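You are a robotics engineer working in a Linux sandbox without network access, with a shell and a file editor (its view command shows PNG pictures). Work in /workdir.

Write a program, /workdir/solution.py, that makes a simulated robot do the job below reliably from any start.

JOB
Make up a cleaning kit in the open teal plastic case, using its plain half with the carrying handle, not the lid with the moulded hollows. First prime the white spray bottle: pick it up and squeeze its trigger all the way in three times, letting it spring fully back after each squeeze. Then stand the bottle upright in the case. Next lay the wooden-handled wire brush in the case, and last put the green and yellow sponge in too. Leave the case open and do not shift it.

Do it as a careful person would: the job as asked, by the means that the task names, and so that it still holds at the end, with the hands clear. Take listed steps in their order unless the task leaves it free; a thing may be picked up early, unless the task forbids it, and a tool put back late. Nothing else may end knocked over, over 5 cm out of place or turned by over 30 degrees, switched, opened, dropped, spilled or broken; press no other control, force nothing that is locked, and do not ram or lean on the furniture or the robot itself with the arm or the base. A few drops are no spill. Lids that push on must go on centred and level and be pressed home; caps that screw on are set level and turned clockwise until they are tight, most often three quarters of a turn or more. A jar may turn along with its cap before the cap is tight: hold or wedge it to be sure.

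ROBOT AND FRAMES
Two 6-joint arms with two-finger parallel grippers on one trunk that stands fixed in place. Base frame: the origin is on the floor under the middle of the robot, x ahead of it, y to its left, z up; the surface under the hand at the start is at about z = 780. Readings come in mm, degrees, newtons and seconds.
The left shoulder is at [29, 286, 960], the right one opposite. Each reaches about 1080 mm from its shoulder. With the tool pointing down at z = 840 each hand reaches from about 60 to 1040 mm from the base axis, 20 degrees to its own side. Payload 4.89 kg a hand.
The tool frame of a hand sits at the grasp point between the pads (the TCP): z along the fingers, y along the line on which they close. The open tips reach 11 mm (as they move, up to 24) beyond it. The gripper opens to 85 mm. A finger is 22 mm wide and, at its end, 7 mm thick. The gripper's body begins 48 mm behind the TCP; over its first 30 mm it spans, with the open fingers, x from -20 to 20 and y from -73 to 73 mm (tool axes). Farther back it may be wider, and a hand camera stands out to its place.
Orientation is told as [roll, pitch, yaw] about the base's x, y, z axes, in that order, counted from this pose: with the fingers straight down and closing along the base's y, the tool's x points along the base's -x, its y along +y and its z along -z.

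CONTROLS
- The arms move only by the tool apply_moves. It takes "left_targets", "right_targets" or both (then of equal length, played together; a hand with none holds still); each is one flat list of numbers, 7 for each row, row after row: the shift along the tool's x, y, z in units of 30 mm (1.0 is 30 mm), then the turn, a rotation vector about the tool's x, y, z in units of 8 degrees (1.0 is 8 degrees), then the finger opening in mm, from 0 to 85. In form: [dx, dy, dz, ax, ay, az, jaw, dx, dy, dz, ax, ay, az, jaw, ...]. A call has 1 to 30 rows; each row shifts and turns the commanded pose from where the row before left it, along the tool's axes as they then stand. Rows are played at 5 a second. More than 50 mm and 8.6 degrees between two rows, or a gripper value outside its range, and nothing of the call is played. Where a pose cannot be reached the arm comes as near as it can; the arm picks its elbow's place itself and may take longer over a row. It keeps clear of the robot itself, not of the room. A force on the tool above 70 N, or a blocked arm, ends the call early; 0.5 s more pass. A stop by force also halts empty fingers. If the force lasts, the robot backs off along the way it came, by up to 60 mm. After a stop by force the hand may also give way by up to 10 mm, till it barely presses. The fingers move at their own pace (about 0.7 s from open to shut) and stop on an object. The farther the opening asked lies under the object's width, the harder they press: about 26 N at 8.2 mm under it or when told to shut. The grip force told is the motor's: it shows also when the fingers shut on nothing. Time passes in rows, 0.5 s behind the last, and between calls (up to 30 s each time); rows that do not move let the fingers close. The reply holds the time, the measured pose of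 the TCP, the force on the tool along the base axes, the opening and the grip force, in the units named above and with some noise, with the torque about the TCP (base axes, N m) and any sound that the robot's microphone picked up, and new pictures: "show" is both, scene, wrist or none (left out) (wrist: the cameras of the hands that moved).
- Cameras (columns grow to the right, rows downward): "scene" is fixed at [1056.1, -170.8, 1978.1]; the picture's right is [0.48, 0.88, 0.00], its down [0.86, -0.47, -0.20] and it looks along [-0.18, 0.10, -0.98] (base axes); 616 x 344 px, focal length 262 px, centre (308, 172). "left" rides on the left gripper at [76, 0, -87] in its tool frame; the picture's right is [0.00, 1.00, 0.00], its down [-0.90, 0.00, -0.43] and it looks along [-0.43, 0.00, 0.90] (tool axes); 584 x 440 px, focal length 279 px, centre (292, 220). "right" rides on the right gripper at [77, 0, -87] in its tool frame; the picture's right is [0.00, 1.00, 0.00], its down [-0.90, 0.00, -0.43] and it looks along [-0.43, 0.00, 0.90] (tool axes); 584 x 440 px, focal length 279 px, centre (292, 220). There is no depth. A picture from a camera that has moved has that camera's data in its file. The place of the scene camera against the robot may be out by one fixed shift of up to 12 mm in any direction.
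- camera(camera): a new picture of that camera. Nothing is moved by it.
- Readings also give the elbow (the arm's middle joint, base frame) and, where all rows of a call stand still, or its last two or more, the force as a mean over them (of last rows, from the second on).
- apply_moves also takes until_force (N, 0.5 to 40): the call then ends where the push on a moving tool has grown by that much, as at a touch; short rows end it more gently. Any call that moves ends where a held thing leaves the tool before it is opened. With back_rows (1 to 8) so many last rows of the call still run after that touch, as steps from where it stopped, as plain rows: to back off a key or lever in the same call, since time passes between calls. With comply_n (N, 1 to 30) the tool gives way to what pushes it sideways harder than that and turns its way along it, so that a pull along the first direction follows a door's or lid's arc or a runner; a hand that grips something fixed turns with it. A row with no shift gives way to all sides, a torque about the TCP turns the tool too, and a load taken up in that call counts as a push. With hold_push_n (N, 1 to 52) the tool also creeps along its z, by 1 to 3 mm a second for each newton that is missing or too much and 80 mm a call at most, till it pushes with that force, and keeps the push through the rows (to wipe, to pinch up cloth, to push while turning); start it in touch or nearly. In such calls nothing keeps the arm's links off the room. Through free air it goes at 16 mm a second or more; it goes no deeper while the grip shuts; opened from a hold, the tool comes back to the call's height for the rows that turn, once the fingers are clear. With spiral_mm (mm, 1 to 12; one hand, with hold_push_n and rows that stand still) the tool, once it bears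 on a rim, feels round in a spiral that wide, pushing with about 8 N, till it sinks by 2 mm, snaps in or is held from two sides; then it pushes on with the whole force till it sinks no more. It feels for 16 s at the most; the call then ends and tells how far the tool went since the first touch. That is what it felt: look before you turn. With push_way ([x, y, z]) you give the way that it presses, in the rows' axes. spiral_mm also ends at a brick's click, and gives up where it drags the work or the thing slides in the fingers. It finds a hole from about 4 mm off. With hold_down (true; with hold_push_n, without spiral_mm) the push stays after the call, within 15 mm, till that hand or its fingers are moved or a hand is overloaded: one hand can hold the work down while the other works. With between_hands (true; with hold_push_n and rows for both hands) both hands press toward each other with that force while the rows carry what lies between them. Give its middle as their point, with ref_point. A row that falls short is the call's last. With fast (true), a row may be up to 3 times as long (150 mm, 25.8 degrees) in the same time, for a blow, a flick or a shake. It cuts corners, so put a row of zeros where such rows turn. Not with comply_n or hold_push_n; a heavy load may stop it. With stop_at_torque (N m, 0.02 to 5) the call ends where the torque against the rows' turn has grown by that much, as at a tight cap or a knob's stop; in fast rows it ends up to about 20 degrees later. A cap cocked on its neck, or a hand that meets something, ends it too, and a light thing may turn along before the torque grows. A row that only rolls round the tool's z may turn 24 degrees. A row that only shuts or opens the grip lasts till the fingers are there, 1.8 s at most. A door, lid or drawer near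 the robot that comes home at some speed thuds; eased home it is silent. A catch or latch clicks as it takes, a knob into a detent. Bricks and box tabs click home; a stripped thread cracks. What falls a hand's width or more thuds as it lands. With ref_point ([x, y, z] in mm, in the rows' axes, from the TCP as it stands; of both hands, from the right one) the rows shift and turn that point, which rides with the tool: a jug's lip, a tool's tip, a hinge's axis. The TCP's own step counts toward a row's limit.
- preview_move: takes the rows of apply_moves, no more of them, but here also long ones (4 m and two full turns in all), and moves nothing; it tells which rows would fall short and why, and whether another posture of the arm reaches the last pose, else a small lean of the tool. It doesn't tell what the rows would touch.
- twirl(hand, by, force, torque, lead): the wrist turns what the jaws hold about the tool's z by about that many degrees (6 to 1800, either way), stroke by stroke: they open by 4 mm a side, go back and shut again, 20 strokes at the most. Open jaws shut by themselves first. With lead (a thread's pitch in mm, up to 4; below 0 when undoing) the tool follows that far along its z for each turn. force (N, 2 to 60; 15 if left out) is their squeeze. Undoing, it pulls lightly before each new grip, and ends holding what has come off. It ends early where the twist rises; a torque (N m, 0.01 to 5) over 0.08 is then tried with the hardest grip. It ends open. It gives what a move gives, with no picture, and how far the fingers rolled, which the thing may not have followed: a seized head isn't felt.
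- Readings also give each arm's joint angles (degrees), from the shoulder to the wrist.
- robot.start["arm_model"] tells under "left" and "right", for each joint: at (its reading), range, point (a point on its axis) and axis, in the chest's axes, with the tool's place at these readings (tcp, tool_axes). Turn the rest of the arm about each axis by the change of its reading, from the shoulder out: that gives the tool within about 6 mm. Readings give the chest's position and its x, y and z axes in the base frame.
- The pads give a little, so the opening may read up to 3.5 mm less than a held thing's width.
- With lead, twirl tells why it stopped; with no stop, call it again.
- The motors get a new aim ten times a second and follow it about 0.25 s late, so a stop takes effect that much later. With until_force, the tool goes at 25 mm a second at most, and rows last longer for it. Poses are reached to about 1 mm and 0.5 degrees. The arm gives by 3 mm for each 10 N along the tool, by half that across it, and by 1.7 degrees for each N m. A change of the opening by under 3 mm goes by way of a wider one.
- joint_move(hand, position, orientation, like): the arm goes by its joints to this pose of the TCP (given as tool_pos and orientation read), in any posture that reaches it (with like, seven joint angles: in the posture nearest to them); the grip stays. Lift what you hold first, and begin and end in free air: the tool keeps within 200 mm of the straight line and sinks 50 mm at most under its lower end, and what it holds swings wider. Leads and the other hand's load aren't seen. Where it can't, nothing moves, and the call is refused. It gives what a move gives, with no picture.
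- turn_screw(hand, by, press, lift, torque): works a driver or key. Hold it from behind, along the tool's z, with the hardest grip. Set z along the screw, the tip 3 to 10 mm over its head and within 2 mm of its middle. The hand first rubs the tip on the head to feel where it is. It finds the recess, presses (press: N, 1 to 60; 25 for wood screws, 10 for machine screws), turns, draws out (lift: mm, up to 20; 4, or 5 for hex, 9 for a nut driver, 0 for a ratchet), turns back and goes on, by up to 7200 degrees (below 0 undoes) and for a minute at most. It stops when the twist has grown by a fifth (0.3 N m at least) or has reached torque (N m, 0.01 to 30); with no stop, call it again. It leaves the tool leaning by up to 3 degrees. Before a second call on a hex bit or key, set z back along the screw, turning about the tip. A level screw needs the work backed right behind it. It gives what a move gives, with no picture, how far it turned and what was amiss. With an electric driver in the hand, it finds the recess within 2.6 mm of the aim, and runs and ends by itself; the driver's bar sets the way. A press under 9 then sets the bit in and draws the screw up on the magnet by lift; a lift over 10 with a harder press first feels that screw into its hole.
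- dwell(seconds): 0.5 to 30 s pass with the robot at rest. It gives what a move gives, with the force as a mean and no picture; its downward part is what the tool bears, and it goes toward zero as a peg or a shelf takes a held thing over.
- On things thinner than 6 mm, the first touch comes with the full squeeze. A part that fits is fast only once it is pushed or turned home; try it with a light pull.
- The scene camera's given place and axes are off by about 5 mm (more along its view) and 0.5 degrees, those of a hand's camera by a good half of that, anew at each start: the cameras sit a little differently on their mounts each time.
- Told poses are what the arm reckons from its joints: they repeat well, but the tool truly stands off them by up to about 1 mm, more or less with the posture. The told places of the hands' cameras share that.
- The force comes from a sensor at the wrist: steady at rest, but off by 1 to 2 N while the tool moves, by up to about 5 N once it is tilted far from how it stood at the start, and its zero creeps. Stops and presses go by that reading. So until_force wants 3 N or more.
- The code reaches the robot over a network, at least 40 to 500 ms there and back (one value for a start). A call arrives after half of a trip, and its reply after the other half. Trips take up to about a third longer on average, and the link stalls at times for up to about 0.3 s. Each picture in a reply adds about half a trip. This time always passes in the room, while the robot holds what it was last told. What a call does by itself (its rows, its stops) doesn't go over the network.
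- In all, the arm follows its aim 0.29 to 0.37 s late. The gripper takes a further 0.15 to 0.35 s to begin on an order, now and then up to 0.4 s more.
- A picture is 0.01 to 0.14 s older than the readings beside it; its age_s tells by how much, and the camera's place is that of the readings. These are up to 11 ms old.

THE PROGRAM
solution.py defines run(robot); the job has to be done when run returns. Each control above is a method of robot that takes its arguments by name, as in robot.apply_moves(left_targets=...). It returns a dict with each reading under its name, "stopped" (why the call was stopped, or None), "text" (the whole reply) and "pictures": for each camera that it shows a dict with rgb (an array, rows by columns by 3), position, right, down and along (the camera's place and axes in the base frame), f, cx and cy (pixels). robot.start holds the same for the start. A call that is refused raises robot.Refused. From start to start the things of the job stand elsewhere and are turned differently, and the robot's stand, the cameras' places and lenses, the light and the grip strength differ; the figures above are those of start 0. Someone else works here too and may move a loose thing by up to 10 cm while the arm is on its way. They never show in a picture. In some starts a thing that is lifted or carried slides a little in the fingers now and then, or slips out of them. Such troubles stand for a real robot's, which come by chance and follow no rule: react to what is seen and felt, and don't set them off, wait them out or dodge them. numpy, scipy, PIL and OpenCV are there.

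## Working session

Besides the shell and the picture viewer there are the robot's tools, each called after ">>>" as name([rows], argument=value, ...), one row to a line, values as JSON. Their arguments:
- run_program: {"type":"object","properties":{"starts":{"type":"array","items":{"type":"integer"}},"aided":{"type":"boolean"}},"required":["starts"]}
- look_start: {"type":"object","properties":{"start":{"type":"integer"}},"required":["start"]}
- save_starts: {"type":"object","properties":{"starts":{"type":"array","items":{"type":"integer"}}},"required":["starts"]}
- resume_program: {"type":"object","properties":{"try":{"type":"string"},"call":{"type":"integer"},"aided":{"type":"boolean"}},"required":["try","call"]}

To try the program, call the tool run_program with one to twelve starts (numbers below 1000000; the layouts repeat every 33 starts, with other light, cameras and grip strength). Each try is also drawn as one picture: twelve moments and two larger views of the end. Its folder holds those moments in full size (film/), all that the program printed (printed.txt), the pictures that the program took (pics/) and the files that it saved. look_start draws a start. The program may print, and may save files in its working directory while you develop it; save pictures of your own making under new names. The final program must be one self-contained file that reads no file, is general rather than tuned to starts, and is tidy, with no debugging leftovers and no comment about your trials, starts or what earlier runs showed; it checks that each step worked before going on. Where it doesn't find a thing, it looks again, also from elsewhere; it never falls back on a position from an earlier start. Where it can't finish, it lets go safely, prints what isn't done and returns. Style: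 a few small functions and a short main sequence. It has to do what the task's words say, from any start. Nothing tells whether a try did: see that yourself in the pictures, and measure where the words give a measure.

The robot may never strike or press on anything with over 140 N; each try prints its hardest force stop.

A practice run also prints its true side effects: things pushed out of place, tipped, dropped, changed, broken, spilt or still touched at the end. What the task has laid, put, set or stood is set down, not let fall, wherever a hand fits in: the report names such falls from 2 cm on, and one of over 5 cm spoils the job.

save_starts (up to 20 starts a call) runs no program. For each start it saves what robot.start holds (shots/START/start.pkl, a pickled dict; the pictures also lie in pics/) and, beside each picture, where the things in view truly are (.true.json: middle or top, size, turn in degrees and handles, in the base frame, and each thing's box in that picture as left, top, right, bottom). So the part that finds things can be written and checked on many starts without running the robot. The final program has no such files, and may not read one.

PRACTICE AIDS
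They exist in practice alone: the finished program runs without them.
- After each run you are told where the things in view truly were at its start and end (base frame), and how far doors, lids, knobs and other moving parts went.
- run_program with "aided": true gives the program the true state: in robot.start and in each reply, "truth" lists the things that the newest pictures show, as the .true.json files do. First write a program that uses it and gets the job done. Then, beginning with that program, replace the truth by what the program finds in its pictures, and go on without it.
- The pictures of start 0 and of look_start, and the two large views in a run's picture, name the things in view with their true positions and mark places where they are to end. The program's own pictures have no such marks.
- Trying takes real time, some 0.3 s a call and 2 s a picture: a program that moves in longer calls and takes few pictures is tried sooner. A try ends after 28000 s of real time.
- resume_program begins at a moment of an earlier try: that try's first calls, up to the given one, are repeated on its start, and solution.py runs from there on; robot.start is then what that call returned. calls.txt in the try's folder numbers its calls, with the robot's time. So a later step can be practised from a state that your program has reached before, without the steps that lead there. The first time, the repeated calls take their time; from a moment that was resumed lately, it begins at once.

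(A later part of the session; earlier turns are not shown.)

View /workdir/view/a.png

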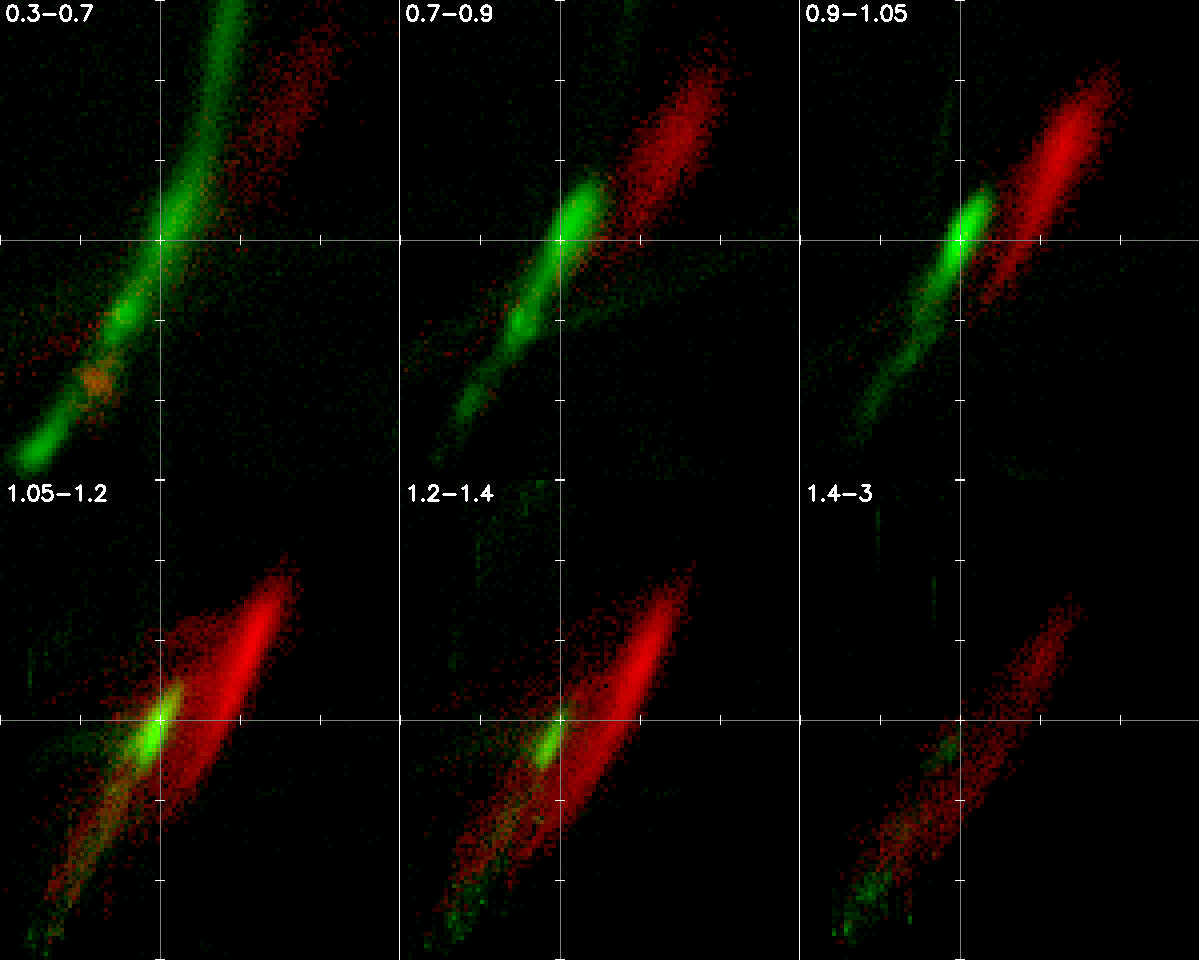

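```bash
ls -la /workdir/dev/px.pkl /workdir/view/a.png
```

```text
-rw-r--r-- 1 agent agent 9081897 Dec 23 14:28 /workdir/dev/px.pkl
-rw-r--r-- 1 agent agent  182441 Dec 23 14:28 /workdir/view/a.png
```

```bash
cd /workdir; wc -l src/*.py; cat src/a_head.py src/b_shapes.py src/c_see.py
```

```text
   63 src/a_head.py
   61 src/b_shapes.py
  169 src/c_see.py
  199 src/d_plan.py
  178 src/e_cell.py
  343 src/f_steps.py
 1013 total
"""Prime the spray bottle, then pack bottle, wire brush and sponge into the teal case.

Things are found by fitting coloured shape models to the pictures. The right hand packs the
case; what it cannot take suitably where it stands is first set down at a free spot of the
bench. The left hand squeezes the trigger while the right hand holds the bottle.

Units are mm and degrees. A thing's pose is a 4 x 4 matrix. A hand's pose is (x, y, z, heading,
tilt): the fingers close along a level line and lean from straight down towards the heading.
"""
from collections import namedtuple
from contextlib import suppress
from itertools import cycle, product

import cv2
import numpy as np
from scipy.ndimage import map_coordinates
from scipy.spatial.distance import cdist
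from scipy.spatial.transform import Rotation

BENCH = 780.0
SIDE = {"left": 1, "right": -1}
OTHER = {"left": "right", "right": "left"}


# ---------------------------------------------------------------- geometry

def frame(position=(0, 0, 0), yaw=0.0, pitch=0.0, roll=0.0):
    """Pose matrix, or a stack of them."""
    position = np.asarray(position, float)
    angles = np.stack(np.broadcast_arrays(roll, pitch, yaw, position[..., 0])[:3], -1)
    pose = np.zeros(angles.shape[:-1] + (4, 4))
    turns = Rotation.from_euler("xyz", angles.reshape(-1, 3), degrees=True).as_matrix()
    pose[..., :3, :3] = turns.reshape(angles.shape + (3,))
    pose[..., :3, 3], pose[..., 3, 3] = position, 1
    return pose


def apply(pose, points):
    return np.asarray(points) @ np.swapaxes(pose[..., :3, :3], -1, -2) + pose[..., None, :3, 3]


def heading(vector):
    return np.degrees(np.arctan2(vector[..., 1], vector[..., 0]))


def levelled(pose, height):
    return frame((*pose[:2, 3], height), heading(pose[:3, 0]))


def wrap(angle):
    return (angle + 180) % 360 - 180


def eased(steps):
    """Shares of a way from 0 to 1 that start and end gently."""
    share = np.linspace(0, 1, steps + 1)
    return share ** 2 * (3 - 2 * share)


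def grid(*axes):
    return np.stack(np.meshgrid(*axes, indexing="ij"), -1).reshape(-1, len(axes)).astype(float)


# ---------------------------------------------------------------- shapes of the things

def block(x0, x1, y0, y1, z0, z1, radius=0):
    """Corners of an upright box with rounded vertical edges."""
    angle = np.radians(np.arange(4)[:, None] * 90 + [0, 30, 60, 90])
    x = np.c_[[x1 - radius, x0 + radius, x0 + radius, x1 - radius]] + radius * np.cos(angle)
    y = np.c_[[y1 - radius, y1 - radius, y0 + radius, y0 + radius]] + radius * np.sin(angle)
    return np.unique([(u, v, z) for u, v in zip(x.flat, y.flat) for z in (z0, z1)], axis=0)


def rings(*levels):
    """Points of a body made of level ellipses (height, half length, half width)."""
    angle = np.radians(np.arange(0, 360, 22.5))
    return np.array([(a * np.cos(t), b * np.sin(t), z) for z, a, b in levels for t in angle])


def slab(half_width, *outline):
    return np.array([(x, y, z) for x, z in outline for y in (-half_width, half_width)], float)


def posed(parts, pose):
    return [(colour, apply(pose, corners)) for colour, corners in parts]


# What each thing looks like: convex parts (colour, corners); the first part is the easiest to spot.
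# The bottle's x is its nozzle, the brush's x its head; the case's origin is under its hinge.
LOOKS = {
    "bottle": [("orange", rings((209, 16.5, 16.5), (227, 16.5, 16.5))),
               ("orange", rings((227, 10.5, 10.5), (238, 10.5, 10.5))),
               ("orange", slab(5, (33, 245), (41, 246), (48, 221), (41, 221))),
               ("orange", slab(5, (48, 221), (41, 221), (40, 201), (45, 201))),
               ("orange", block(47, 58, -7.5, 7.5, 253, 265)),
               ("white", rings((180, 13.5, 13.5), (208, 13.5, 13.5))),
               ("white", slab(12, (-39, 230), (-31, 259), (-22, 266), (46, 269), (46, 251), (-34, 227))),
               ("white", rings((150, 30, 20), (180, 14, 14))),
               ("white", rings((96, 53, 29), (110, 52, 28), (150, 30, 20))),
               ("label", rings((0, 50, 27), (96, 53, 29)))],
    "brush": [("beech", block(-5, 132, -14, 14, 25, 35, 12)),
              ("beech", block(-135, 5, -10, 10, 28, 37, 9)),
              ("dark", block(8, 126, -10, 10, 2, 20))],
    "sponge": [("green", block(-45, 45, -30, 30, 26, 31, 8)),
               ("yellow", block(-45, 45, -30, 30, 0, 26, 8))],
    "case": [("teal", block(-179, 179, -253, 0, 16, 69, 27)),
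             ("teal", block(-176, 176, 0, 258, 25, 90, 27)),
             ("teal", block(-55, 55, -288, -272, 45, 53, 3)),
             ("pale teal", block(-100, 100, -165, -65, 40, 40)),
             ("deep teal", block(-100, 100, 65, 165, 50, 50))],
    "tester": [("slate", block(-145, 145, -94, 94, 70, 72))],
}
NECK_AND_TRIGGER = LOOKS["bottle"][:6]

# The other ways a thing may lie after a fall. A fallen bottle's x runs from its foot to its head.
ON_ITS_SIDE = frame((0, 0, 29), [90, -90], 0, [90, -90])
TOPPLED = {
    "bottle": [posed(LOOKS["bottle"], pose) for pose in ON_ITS_SIDE],
    "brush": [posed(LOOKS["brush"], frame((0, 19 * side, 14), roll=90 * side)) for side in (1, -1)]
    + [posed([LOOKS["brush"][k] for k in (1, 0, 2)], frame((0, 0, 37), roll=180))],
    "sponge": [posed(LOOKS["sponge"][::-1], frame((0, 0, 31), roll=180))],
}


# ---------------------------------------------------------------- seeing

# Ranges of log(red / green), log(green / blue) and brightness, all relative to the bench's wood.
COLOURS = {
    "wood": ((-.06, .05), (-.09, .14), (.45, 2)),
    "teal": ((-9, -.25), (-.55, -.12), (.15, 2)),
    "pale teal": ((-.72, -.2), (-.55, -.12), (.15, 2)),
    "deep teal": ((-9, -.72), (-.55, -.12), (.15, 2)),
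    "green": ((-1, -.25), (0, .5), (.2, 1.1)),
    "yellow": ((-.2, .2), (.25, 2), (.3, 2)),
    "orange": ((.25, 1), (.05, 2), (.3, 2)),
    "beech": ((-.01, .25), (-.15, .3), (.45, 2)),
    "white": ((-.2, .04), (-.35, -.09), (.65, 2)),
    "slate": ((-.25, -.08), (-.36, -.16), (.3, .8)),
    "dark": ((-.2, .2), (-.15, .4), (0, .55)),
}
WEIGHT = {"orange": 3}                  # nothing else here is orange, while much is pale


class View:
    """A picture as evidence: for each colour 1 where it shows, below 0 where not, 0 where hidden."""

    def __init__(self, picture, wood=(.11, .24, 175)):
        self.position = np.array(picture["position"], float)
        self.axes = np.array([picture["right"], picture["down"], picture["along"]])
        self.focal, self.centre = picture["f"], np.array([picture["cx"], picture["cy"]]) - .5
        rgb = cv2.GaussianBlur(picture["rgb"].astype(np.float32), (0, 0), .8) + 3
        tone = np.dstack([np.log(rgb[..., :2] / rgb[..., 1:]), rgb.max(2)])
        self.open = np.ones(rgb.shape[:2], np.uint8)
        bench = self.read(tone, grid(range(450, 1200, 8), range(-450, 400, 8), [BENCH]))
        bench = bench[((bench > (.02, .15, 90)) & (bench < (.25, .5, 252))).all(1)]
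        self.wood = np.median(bench, 0) if len(bench) > 500 else wood
        tone = (tone - [*self.wood[:2], 0]) / [1, 1, self.wood[2]]
        shows = {name: cv2.inRange(tone, *zip(*ranges)) > 0 for name, ranges in COLOURS.items()}
        pinkish = tone[..., 0] - .55 * tone[..., 1] > .035      # this sets the brush's beech off from the bench
        shows["beech"] &= pinkish
        shows["wood"] &= ~pinkish
        shows["label"] = shows["white"] | shows["orange"] | shows["yellow"]
        against = np.where(shows["wood"], -1, -.4)
        self.evidence = {name: np.where(mask, 1, against).astype(np.float32) for name, mask in shows.items()}
        glare = (tone[..., 2] > 1.25) | (rgb.max(2) > 248) | shows["white"]
        self.evidence["beech"][glare & ~shows["beech"]] = 0

    def project(self, points):
        """Pixels and depths of points."""
        local = (points - self.position) @ self.axes.T
        return self.centre + self.focal * local[..., :2] / np.maximum(local[..., 2:], 1), local[..., 2]

    def hide(self, balls):
        """Ignore what lies behind these balls (x, y, z, radius)."""
        for pixel, depth, radius in zip(*self.project(balls[:, :3]), balls[:, 3]):
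            if depth > 1.5 * radius:
                cv2.circle(self.open, np.int32(pixel).tolist(), int(self.focal * radius / depth), 0, -1)

    def discount_floor(self):
        """The grey floor passes for white, so white is to count over the bench only."""
        wood = cv2.morphologyEx(np.uint8(self.evidence["wood"] > 0), cv2.MORPH_OPEN, np.ones((9, 9)))
        if wood.any():
            off_bench = cv2.fillConvexPoly(np.ones_like(wood), cv2.convexHull(cv2.findNonZero(wood)), 0) > 0
            self.evidence["white"][off_bench] = self.evidence["label"][off_bench] = 0
        return self

    def read(self, image, points):
        """An image's values at these points of the room; 0 where they are out of sight."""
        pixel, depth = self.project(points)
        last = np.array(self.open.shape[::-1]) - 1
        column, row = np.moveaxis(np.clip(pixel + .5, 0, last).astype(int), -1, 0)
        seen = (depth > 20) & ((pixel >= 0) & (pixel <= last)).all(-1) & (self.open[row, column] > 0)
        values = image[row, column]
        values[~seen] = 0
        return values

    def sample(self, colour, points):
        return self.read(self.evidence[colour], points)

    def match(self, parts, pose):
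        """Draw the parts at this pose; give the summed evidence under them and their visible area."""
        drawn = []
        for colour, corners in parts:
            pixel, depth = self.project(apply(pose, corners))
            if depth.min() > 15:
                drawn.append((np.ptp(corners[:, 2]) == 0, -depth.mean(), colour, pixel))
        if not drawn:
            return 0.0, 0.0
        pixels = np.vstack([part[3] for part in drawn])
        low, high = np.clip([pixels.min(0), pixels.max(0) + 2], 0, self.open.shape[::-1]).astype(int)
        if (high <= low).any():
            return 0.0, 0.0
        window = np.s_[low[1]:high[1], low[0]:high[0]]
        colours = list({part[2] for part in drawn})
        canvas = np.zeros_like(self.open[window])
        for _, _, colour, pixel in sorted(drawn, key=lambda part: part[:2]):
            outline = cv2.convexHull(np.int32(16 * (pixel - low) + .5))
            cv2.fillConvexPoly(canvas, outline, colours.index(colour) + 1, shift=4)
        canvas *= self.open[window]
        under = {colour: self.evidence[colour][window][canvas == k + 1] for k, colour in enumerate(colours)}
        return sum(WEIGHT.get(colour, 1) * np.array([seen.sum(), seen.size]) for colour, seen in under.items())


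# Which of x, y, z, roll, pitch and yaw, in a thing's own axes, a fit may change.
ON_BENCH, BETWEEN_PADS, LEANING = [0, 1, 5], [0, 2, 4], [0, 1, 2, 4, 5]
Fit = namedtuple("Fit", "pose evidence area parts")


def refine(parts, pose, views, freedom=ON_BENCH, steps=(8, 4, 2, 1)):
    """Nudge a pose while the pictures agree better."""
    def rate(trial):
        return np.sum([view.match(parts, trial) for view in views], 0)

    corners = np.vstack([part[1] for part in parts])
    middle = (corners.min(0) + corners.max(0)) / 2
    degrees_per_mm = 2 * np.degrees(1 / np.ptp(corners, axis=0).max())
    ways = [np.array(mix) @ np.eye(6)[freedom] for mix in product((0, 1, -1), repeat=len(freedom))
            if 0 < np.count_nonzero(mix) <= 2]
    best = rate(pose)
    for step in steps:
        nudges = [frame(middle + step * way[:3], *(step * degrees_per_mm * way[:2:-1])) @ frame(-middle)
                  for way in ways]
        for _ in range(20):
            before = best[0]
            for nudge in nudges:
                rating = rate(pose @ nudge)
                if rating[0] > best[0]:
                    pose, best = pose @ nudge, rating
            if best[0] == before:
                break
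    return Fit(pose, *best, parts)


def best_fit(fits):
    return max(fits, key=lambda fit: fit.evidence, default=Fit(None, 0, 0, None))


def convincing(fit, area=500, share=.25):
    return fit.area >= area and fit.evidence >= share * fit.area


def search(parts, views, spots):
    """The best fit of a thing at any of these spots, turned any way."""
    probes = [(colour, .3 * corners.mean(0) + .7 * corners[::1 + len(corners) // 7]) for colour, corners in parts]
    middle = probes[0][1].mean(0)
    shown = np.max([view.sample(parts[0][0], spots + [0, 0, middle[2]]) for view in views], 0) > 0
    poses = frame(spots[shown][:, None], np.arange(0, 360, 10)).reshape(-1, 4, 4) @ frame(-middle * [1, 1, 0])
    votes = sum(view.sample(colour, apply(poses, points)).sum(-1) for view in views for colour, points in probes)
    fits = []
    for _ in range(3 if len(poses) else 0):
        seed = poses[votes.argmax()]
        fits += [refine(parts, seed @ frame(yaw=turn), views, steps=(12, 6, 3)) for turn in (0, 180)]
        votes[np.linalg.norm(poses[:, :3] - seed[:3], axis=1) @ [60, 0, 0, 1] < 50] = -np.inf
    return best_fit(fits)


def camera_error(picture, pose):
    """How far a hand camera sits from its told place (tool axes), read off the open fingertips."""
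    edges = np.array([((-6.4, 42, 10.45), (6.4, 42, 10.45), (0, -.7, 0)),       # from, to, way to the bright side
                      ((9.4, 43, 10.45), (9.4, 47, 10.45), (0, 0, 1)),
                      ((-9.4, 42, 7.45), (-9.4, 42, -20), (0, -.7, 0)),
                      ((9.4, 50, 8.45), (9.4, 50, 2.45), (0, .7, .3))])
    edges = np.vstack([edges, edges * [1, -1, 1]])
    errors = grid(*[np.arange(-8, 8.1, .5)] * 3)
    light = np.log(cv2.GaussianBlur(picture["rgb"].max(2).astype(np.float32), (0, 0), .8) + 20)
    view, sides = View(picture), []
    for side in (1, -1):
        points = (np.linspace(edges[:, 0], edges[:, 1], 8) + side * edges[:, 2]).reshape(-1, 3)
        pixels = view.project(apply(pose, errors[:, None] + points))[0]
        sides.append(map_coordinates(light, np.moveaxis(pixels, -1, 0)[::-1], order=1))
    return errors[np.clip(sides[0] - sides[1], -.2, .9).mean(1).argmax()]
```

```bash
cd /workdir; cat src/d_plan.py src/e_cell.py
```

```text
# ---------------------------------------------------------------- reach and clearance

# Boxes (x0, x1, y0, y1, z0, z1) that the arms and what they carry have to keep off.
SOLIDS = {
    "bottle": [(-54, 54, -30, 30, 0, 150), (-44, 58, -18, 18, 150, 271)],
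    "fallen bottle": [(0, 150, -54, 54, 0, 60), (150, 271, -58, 58, 10, 47)],
    "brush": [(-135, 135, -16, 16, 0, 40)],
    "sponge": [(-48, 48, -33, 33, 0, 32)],
    "tester": [(-152, 152, -102, 102, 0, 76)],
    "obstacle": [(-50, 50, -50, 50, 0, 60)],
    "case": [(-180, -155, -250, 0, 0, 72), (155, 180, -250, 0, 0, 72), (-180, 180, -250, -230, 0, 72),
             (-180, 180, -250, -212, 0, 60), (-60, 60, -290, -250, 0, 62), (132, 180, -128, 0, 0, 58),
             (-180, 180, -22, 20, 0, 73), (-180, 180, 20, 255, 0, 94),
             (-155, -100, 235, 275, 0, 128), (100, 155, 235, 275, 0, 128)],
}
FLOOR = np.array([0, -116, 8])          # the middle of the plain half's floor in the case's frame
HOVER = 90.0                            # the hand comes down on things from this far above
LIFT = 50.0                             # things are carried this high over the bare bench
ROOMY = 20.0                            # more room than this counts no better
TIGHT = 4.0                             # less room than this is avoided
LAST_RESORT = -5.0                      # the boxes and balls are generous, so this may still fit


def tool(hand_pose):
    """Tool frame for (x, y, z, heading, tilt)."""
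    hand_pose = np.asarray(hand_pose, float)
    return frame(hand_pose[..., :3], hand_pose[..., 3], -hand_pose[..., 4]) * [-1, 1, -1, 1]


def shifted(pose, up=0, back=0):
    moved = pose.copy()
    moved[..., :3, 3] += np.array([0, 0, up]) - back * pose[..., :3, 2]
    return moved


def shoulder(hand):
    return np.array([60, 420 * SIDE[hand], 960.0])


def arm_plane(hand, pose):
    """The wrist's place, and the heading of the upright plane in which the arm bends."""
    wrist = pose[..., :3, 3] - 242 * pose[..., :3, 2]
    span = wrist - shoulder(hand)
    swing = np.arcsin(134 / np.maximum(np.hypot(span[..., 0], span[..., 1]), 134))
    return wrist, heading(span) + SIDE[hand] * np.degrees(swing)


def hand_pose_of(hand, pose):
    """(x, y, z, heading, tilt) of a tool frame, with the heading that the wrist can roll to."""
    plane = arm_plane(hand, pose)[1]
    ahead = np.cross(pose[:3, 1], [0, 0, 1])
    tilt = np.degrees(np.arctan2(ahead @ pose[:3, 2], -pose[2, 2]))
    return np.r_[pose[:3, 3], plane + wrap(heading(ahead) - plane), tilt]


def moved_balls(pose, balls):
    centres = apply(pose, balls[:, :3])
    return np.concatenate([centres, np.broadcast_to(balls[:, 3:], centres.shape[:-1] + (1,))], -1)


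def hand_balls(jaw):
    """Balls (x, y, z, radius) that cover the camera, the gripper's body and its fingers."""
    half, out = jaw / 2, 13 * (1 - (jaw / 85) ** 2)
    finger = [(x, half + 6, z + out, 8) for x in (-5, 5) for z in (3, -10, -23)]
    finger += [(x, half + 20, out - 45, 12) for x in (-4, 4)] + [(0, half / 2 + 41, -58, 12), (0, 56, -76, 14)]
    body = [(80, 0, -100, 24), (0, 0, -122, 44), (-42, 0, -100, 24), (0, 0, -80, 32), (0, 0, -180, 44)]
    return np.array(body + finger + [(x, -y, z, r) for x, y, z, r in finger], float)


def thing_balls(name):
    """Balls that fill out a loose thing."""
    centres = np.vstack([grid(np.linspace(x0 + 13, x1 - 13, (x1 - x0) // 20), [y0 + 13, y1 - 13],
                              np.linspace(z0 + 13, z1 - 13, 1 + (z1 - z0) // 50))
                         for x0, x1, y0, y1, z0, z1 in SOLIDS[name]])
    return np.insert(centres, 3, 13, axis=1)


def arm_balls(hand, pose, jaw):
    """Balls that cover the arm at these tool frames, and its margin to its own limits and the bench."""
    wrist, plane = arm_plane(hand, pose)
    out, left = np.moveaxis(frame(yaw=plane)[..., :3, :2], -1, 0)
    link = np.cross(pose[..., :3, 2], left)
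    link /= np.linalg.norm(link, axis=-1, keepdims=True)
    bend = wrist - 100 * link + 134 * SIDE[hand] * left
    span = bend - shoulder(hand)
    stretch = np.linalg.norm(span, axis=-1, keepdims=True)
    along = (stretch ** 2 + 425 ** 2 - 392 ** 2) / (2 * stretch)
    rise = np.sqrt(np.maximum(425 ** 2 - along ** 2, 0))
    elbow = shoulder(hand) + (along * span + rise * np.cross(span, left)) / stretch
    links = [wrist, wrist - 100 * link] + [bend + share * (elbow - bend) for share in (0, .2, .4, .6, .8, 1)]
    links = np.insert(np.stack(links, -2), 3, 62, axis=-1)
    balls = np.concatenate([moved_balls(pose, hand_balls(jaw)), links], -2)
    roll = np.degrees(np.arccos(np.clip(-(pose[..., :3, 0] * link).sum(-1), -1, 1)))
    splay = np.degrees(np.arcsin(np.abs((pose[..., :3, 2] * left).sum(-1))))
    own_gap = (np.linalg.norm(balls[..., :2, :3] - bend[..., None, :], axis=-1) - balls[..., :2, 3]).min(-1) - 60
    height = np.where(balls[..., 3] > 20, balls[..., 2] - balls[..., 3] - BENCH - 15, ROOMY).min(-1)
    limits = [816 - stretch[..., 0], stretch[..., 0] - 300, 4 * (174 - roll), 4 * (68 - splay), own_gap, height]
    return balls, np.min(limits, 0)


def box_gap(points, low, high):
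    beyond = np.maximum(low - points, points - high)
    return np.linalg.norm(np.maximum(beyond, 0), axis=-1) + np.minimum(beyond.max(-1), 0)


def clearance(balls, things):
    """The least gap between each set of balls and the things."""
    gap = np.full(balls.shape[:-1], ROOMY)
    for name, pose in things.items():
        boxes = np.array(SOLIDS[name], float)
        local = (balls[..., :3] - pose[:3, 3]) @ pose[:3, :3]
        margin = balls[..., 3:] + ROOMY
        near = ((local > boxes[:, ::2].min(0) - margin) & (local < boxes[:, 1::2].max(0) + margin)).all(-1)
        gaps = np.min([box_gap(local[near], box[::2], box[1::2]) for box in boxes], 0) - balls[..., 3][near]
        gap[near] = np.minimum(gap[near], gaps)
    return gap.min(-1)


def room(hand, poses, jaw, things):
    """The margin that the arm has to everything at each of these tool frames."""
    balls, margin = arm_balls(hand, poses, jaw)
    near = margin > 0
    margin[near] = np.minimum(margin[near], clearance(balls[near], things))
    return margin


# ---------------------------------------------------------------- planning

def grasps(height, tilts, ahead):
    """Tool frames in a thing's frame: closing across it, the camera on either side."""
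    return tool([(x, 0, height, turn, tilt * (-1 if turn else 1))
                 for tilt in tilts for x in ahead(tilt) for turn in (0, 180)])


GRASPS = {"bottle": grasps(255, range(-70, 71, 10), lambda tilt: [max(-3, -tilt / 4)]),
          "fallen bottle": grasps(33, range(-30, 21, 10), lambda tilt: [208 + tilt / 10]),
          "brush": grasps(33, range(-40, 41, 10), lambda tilt: [20 - tilt / 10, -55 - tilt / 10]),
          "sponge": grasps(25, range(-40, 41, 10), lambda tilt: [-tilt / 5])}
# Finger openings: on the way to a thing, to grip it, the least and most it then reads, to let it go.
Jaws = namedtuple("Jaws", "take grip least most release")
JAWS = {"bottle": Jaws(70, 10, 19, 29, 60), "fallen bottle": Jaws(52, 10, 22, 38, 50),
        "brush": Jaws(54, 6, 15, 40, 44), "sponge": Jaws(85, 50, 46, 60, 74)}
SKEWS = {"bottle": (0, -10, 10, -20, 20, -30, 30, -40, 40), "brush": (0,), "sponge": (0,)}
ORDER = ("bottle", "brush", "sponge")


def awkwardness(holds):
    """A small price, in mm of room, for holding a thing off its middle or with a leaning hand."""
    return np.abs(holds[:, 0, 3]) / 15 + holds[:, 2, 2] + 1


def without(things, name):
    return {other: pose for other, pose in things.items() if other != name}


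def working_room(hand, name, places, holds, things, jaw):
    """Margin for coming straight down to a thing at each place (rows) with each hold (columns)."""
    poses, others = places[:, None] @ holds, without(things, name)
    margin = room(hand, poses, jaw, others)
    for up in (HOVER, HOVER / 2):
        near = margin > 0
        margin[near] = np.minimum(margin[near], room(hand, shifted(poses[near], up), jaw, others))
    return margin


def berths(name, holds, things):
    """Places along either side of the case's floor, and the right arm's margin for each with each hold."""
    if name == "brush":
        spots = grid(range(-12, 13, 6), np.r_[-61:-26:6, 25:44:6], [0, -4, 4, -8, 8, 180, 176, 184, 172, 188])
    else:
        spots = grid(np.r_[-110:-29:10, 30:111:10], np.r_[-56:-25:10, 23:59:7], range(0, 360, 15))
    places = things["case"] @ frame(FLOOR + np.insert(spots[:, :2], 2, 0, axis=1), spots[:, 2])
    own = clearance(moved_balls(places, thing_balls(name)), without(things, name))
    places, own = places[own > 0], own[own > 0]
    return places, np.minimum(working_room("right", name, places, holds, things, JAWS[name].release), own[:, None])


def plan_berths(names, holds, things):
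    """Places for the first of these things, with margins that allow for those that follow it."""
    places, margin = berths(names[0], holds, things)
    chance = np.random.default_rng(0)
    chosen = np.argsort(-np.minimum(margin.max(1, initial=-99), 14) + 3 * chance.random(len(margin)))[:300]
    places, margin = places[chosen], margin[chosen]
    stages, outlook = [(names[0], places)], np.full(len(places), ROOMY)
    for name, count in zip(names[1:], (150, 400) if len(names) > 2 else (1500,)):
        spots, fits = berths(name, GRASPS[name], without(things, names[0]))
        chosen = np.argsort(-np.minimum(fits, 14).ravel() + 6 * chance.random(fits.size))[:count]
        spot, hold = np.unravel_index(chosen, fits.shape)
        balls = np.concatenate([arm_balls("right", spots[spot] @ GRASPS[name][hold], JAWS[name].release)[0],
                                moved_balls(spots[spot], thing_balls(name))], 1)
        outlook = np.minimum(outlook[..., None], fits[spot, hold])
        for axis, (earlier, poses) in enumerate(stages):
            gaps = np.array([clearance(balls, {earlier: pose}) for pose in poses])
            outlook = np.minimum(outlook, np.expand_dims(gaps, tuple(k for k in range(len(stages)) if k != axis)))
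        stages.append((name, spots[spot]))
    outlook = outlook.max(tuple(range(1, outlook.ndim)), initial=-99)
    return places, np.minimum(margin, outlook[:, None] + 3)


# ---------------------------------------------------------------- the robot

# Pairs of hand poses, left and right, from which the bench is seen.
LOOKOUTS = [((560, 220, 1300, -5, 12), (620, -260, 1300, 5, 12)),
            ((690, 170, 1270, -25, 25), (700, -380, 1270, 25, 20)),
            ((450, 330, 1270, 15, 5), (520, -150, 1300, 30, 5))]


class Trouble(Exception):
    """A step did not work out; the message says what was noticed."""


def route(waypoints, pace=1.0):
    """Tool frames, one for each row, along straight legs that start and end gently."""
    poses = [waypoints[0]]
    for start, end in zip(waypoints, waypoints[1:]):
        size = max(np.linalg.norm((end - start)[:3]) / 42, np.linalg.norm((end - start)[3:]) / 6.5)
        poses += list(start + eased(int(np.ceil(1.5 * size / pace)))[1:, None] * (end - start))
    return tool(poses)


def detours(hand, start, goal):
    """Lists of waypoints from one hand pose to another: straight, with a step, over the top, or drawn in."""
    yield [start, goal]
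    for share in (.2, .35, .5, .65):
        step = start + share * (goal - start)
        yield [start, *(np.r_[step[:2], z, step[3:]] for z in (start[2], max(start[2], goal[2]))), goal]
    for height in max(start[2], goal[2], BENCH + 100) + np.array([0, 25, 50, 90, 150, 230, 320]):
        ends = [np.r_[pose[:2], height, pose[3:]] for pose in (start, goal)]
        yield [start, *ends, goal]
        for x, y in ((650, 0), (550, 300), (700, 300), (650, 550)):
            middle = np.r_[x, SIDE[hand] * y, height, (start[3:] + goal[3:]) / 2]
            for before, after in product(([], ends[:1]), ([], ends[1:])):
                yield [start, *before, middle, *after, goal]


def expense(way):
    """The length of a way; its high parts count for more, since a load would fall farther from there."""
    way = np.array(way)
    height = (way[1:, 2] + way[:-1, 2]) / 2 - way[:, 2].min()
    return np.linalg.norm(np.diff(way, axis=0), axis=1) @ (1 + height / 500)


class Cell:
    """The robot and what it knows of its surroundings."""

    def __init__(self, robot):
        self.robot, self.readings = robot, dict(robot.start)
        pictures = robot.start["pictures"]
        self.wood = {camera: View(picture).wood for camera, picture in pictures.items()}
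        self.camera_error = {hand: camera_error(pictures[hand], self.pose(hand)) for hand in SIDE}
        self.jaw = {hand: 85.0 for hand in SIDE}
        self.things = {}        # name: pose, of what stands on the bench or in the case
        self.loads = {}         # hand: (name, hold), of what is held
        self.looks = dict(LOOKS)
        self.overview = []      # the views of the last survey
        self.lookouts = cycle(LOOKOUTS)
        self.packed, self.dropped, self.squeezes = set(), set(), 0

    def pose(self, hand):
        return frame(self.readings[f"{hand}_tool_pos"], *self.readings[f"{hand}_orientation"][::-1]) * [-1, 1, -1, 1]

    def width(self, hand):
        return self.readings[f"{hand}_grip_width"]

    def load_pose(self, hand):
        return self.pose(hand) @ np.linalg.inv(self.loads[hand][1])

    def arm(self, hand):
        return arm_balls(hand, self.pose(hand), self.width(hand))[0]

    def look(self, camera):
        """A new view, in which the robot's own arms count as unseen."""
        picture = dict(self.robot.camera(camera=camera)["pictures"][camera])
        if camera in SIDE:
            picture["position"] = picture["position"] - self.pose(camera)[:3, :3] @ self.camera_error[camera]
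        view = View(picture, self.wood[camera])
        self.wood[camera] = view.wood
        for hand in SIDE:
            view.hide(self.arm(hand))
        return view

    def play(self, hand, poses, jaws, **options):
        """Send the hand through these tool frames. Tells whether it got to the last of them."""
        jaws = np.broadcast_to(jaws, len(poses))
        self.jaw[hand] = jaws[-1]
        for first in range(0, len(poses), 30):
            part = poses[first:first + 30]
            steps = np.linalg.inv([self.pose(hand), *part[:-1]]) @ part
            turns = Rotation.from_matrix(steps[:, :3, :3]).as_rotvec(degrees=True)
            rows = np.c_[steps[:, :3, 3] / 30, turns / 8, jaws[first:first + 30]].ravel().tolist()
            reply = self.robot.apply_moves(**{f"{hand}_targets": rows}, **options)
            self.readings.update(reply)
            self.check_loads()
            missed = np.abs(self.pose(hand) - part[-1])
            if reply["stopped"] or missed[:3, 3].max() > 10 or missed[:3, :3].max() > .06:
                return False
        return True

    def check_loads(self):
        """Notice a thing that has left the fingers, and reckon with it below them."""
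        for hand, (name, _) in list(self.loads.items()):
            if self.readings[f"{hand}_grasp_force"] < 1.5:
                self.readings.update(self.robot.dwell(seconds=1))
            if self.readings[f"{hand}_grasp_force"] < 1.5:
                self.things[name] = levelled(self.load_pose(hand), BENCH)
                self.dropped.add(name)
                del self.loads[hand]
                raise Trouble(f"the {name} is no longer between the fingers")

    def grip(self, hand, jaw):
        for _ in range(2):
            if self.play(hand, self.pose(hand)[None], jaw):
                return

    def follow(self, hand, poses, jaw=None):
        if not self.play(hand, poses, self.jaw[hand] if jaw is None else jaw):
            raise Trouble(f"the {hand} arm did not get where it was sent ({self.readings['stopped']})")

    def line(self, hand, goal, pace):
        return route([hand_pose_of(hand, pose) for pose in (self.pose(hand), goal)], pace)

    def go(self, hand, goal):
        self.follow(hand, self.line(hand, goal, .7))

    def feel(self, hand, goal, slack):
        """Move slowly towards a tool frame till something is touched; tell how far short that is.

        A touch more than `slack` before the goal counts only when it is felt twice."""
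        short = np.inf
        while True:
            arrived = self.play(hand, self.line(hand, goal, .25), self.jaw[hand], until_force=4)
            before, short = short, np.linalg.norm((goal - self.pose(hand))[:3, 3])
            if arrived or short < slack or before - short < 4:
                return short

    def way_room(self, hand, poses, jaw):
        """The least margin of the arm and its load along a way."""
        other, things = OTHER[hand], dict(self.things)
        if other in self.loads:
            things[self.loads[other][0]] = self.load_pose(other)
        balls, margin = arm_balls(hand, poses, jaw)
        if hand in self.loads:
            name, hold = self.loads[hand]
            load = moved_balls(poses @ np.linalg.inv(hold), thing_balls(name))
            margin = np.minimum(margin, (load[..., 2] - load[..., 3]).min(-1) - BENCH)
            balls = np.concatenate([balls, load], 1)
        balls, mate = balls.reshape(-1, 4), self.arm(other)
        apart = cdist(balls[:, :3], mate[:, :3]) - balls[:, 3:] - mate[:, 3]
        return min(margin.min(), clearance(balls, things), apart.min())

    def travel(self, hand, goal, jaw=None):
        """Move to a tool frame by a short way that keeps clear of everything."""
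        start, end = hand_pose_of(hand, self.pose(hand)), hand_pose_of(hand, goal)
        widest = max(self.width(hand), jaw or 0)
        enough = min(self.way_room(hand, tool([start, end]), widest), 18) - 1
        best, most = None, -np.inf
        for way in sorted(detours(hand, start, end), key=expense):
            margin = self.way_room(hand, route(way, .6), widest)
            if margin > most:
                best, most = way, margin
            if most >= enough:
                break
        if most < min(enough, 0):
            raise Trouble(f"no clear way for the {hand} arm")
        self.follow(hand, route(best, .7 if hand in self.loads else 1), jaw)

    def park(self, hand):
        self.travel(hand, tool((430, 480 * SIDE[hand], 1200, 0, 0)), 85)

    def withdraw(self, hand):
        """Draw the empty hand out upwards or backwards, whichever has more room."""
        here = self.pose(hand)
        ways = [self.line(hand, goal, .5) for goal in (shifted(here, up=HOVER), shifted(here, back=HOVER))]
        way = max(ways, key=lambda way: sum(self.way_room(hand, pose[None], self.width(hand)) for pose in way))
        self.play(hand, way, self.jaw[hand])
```

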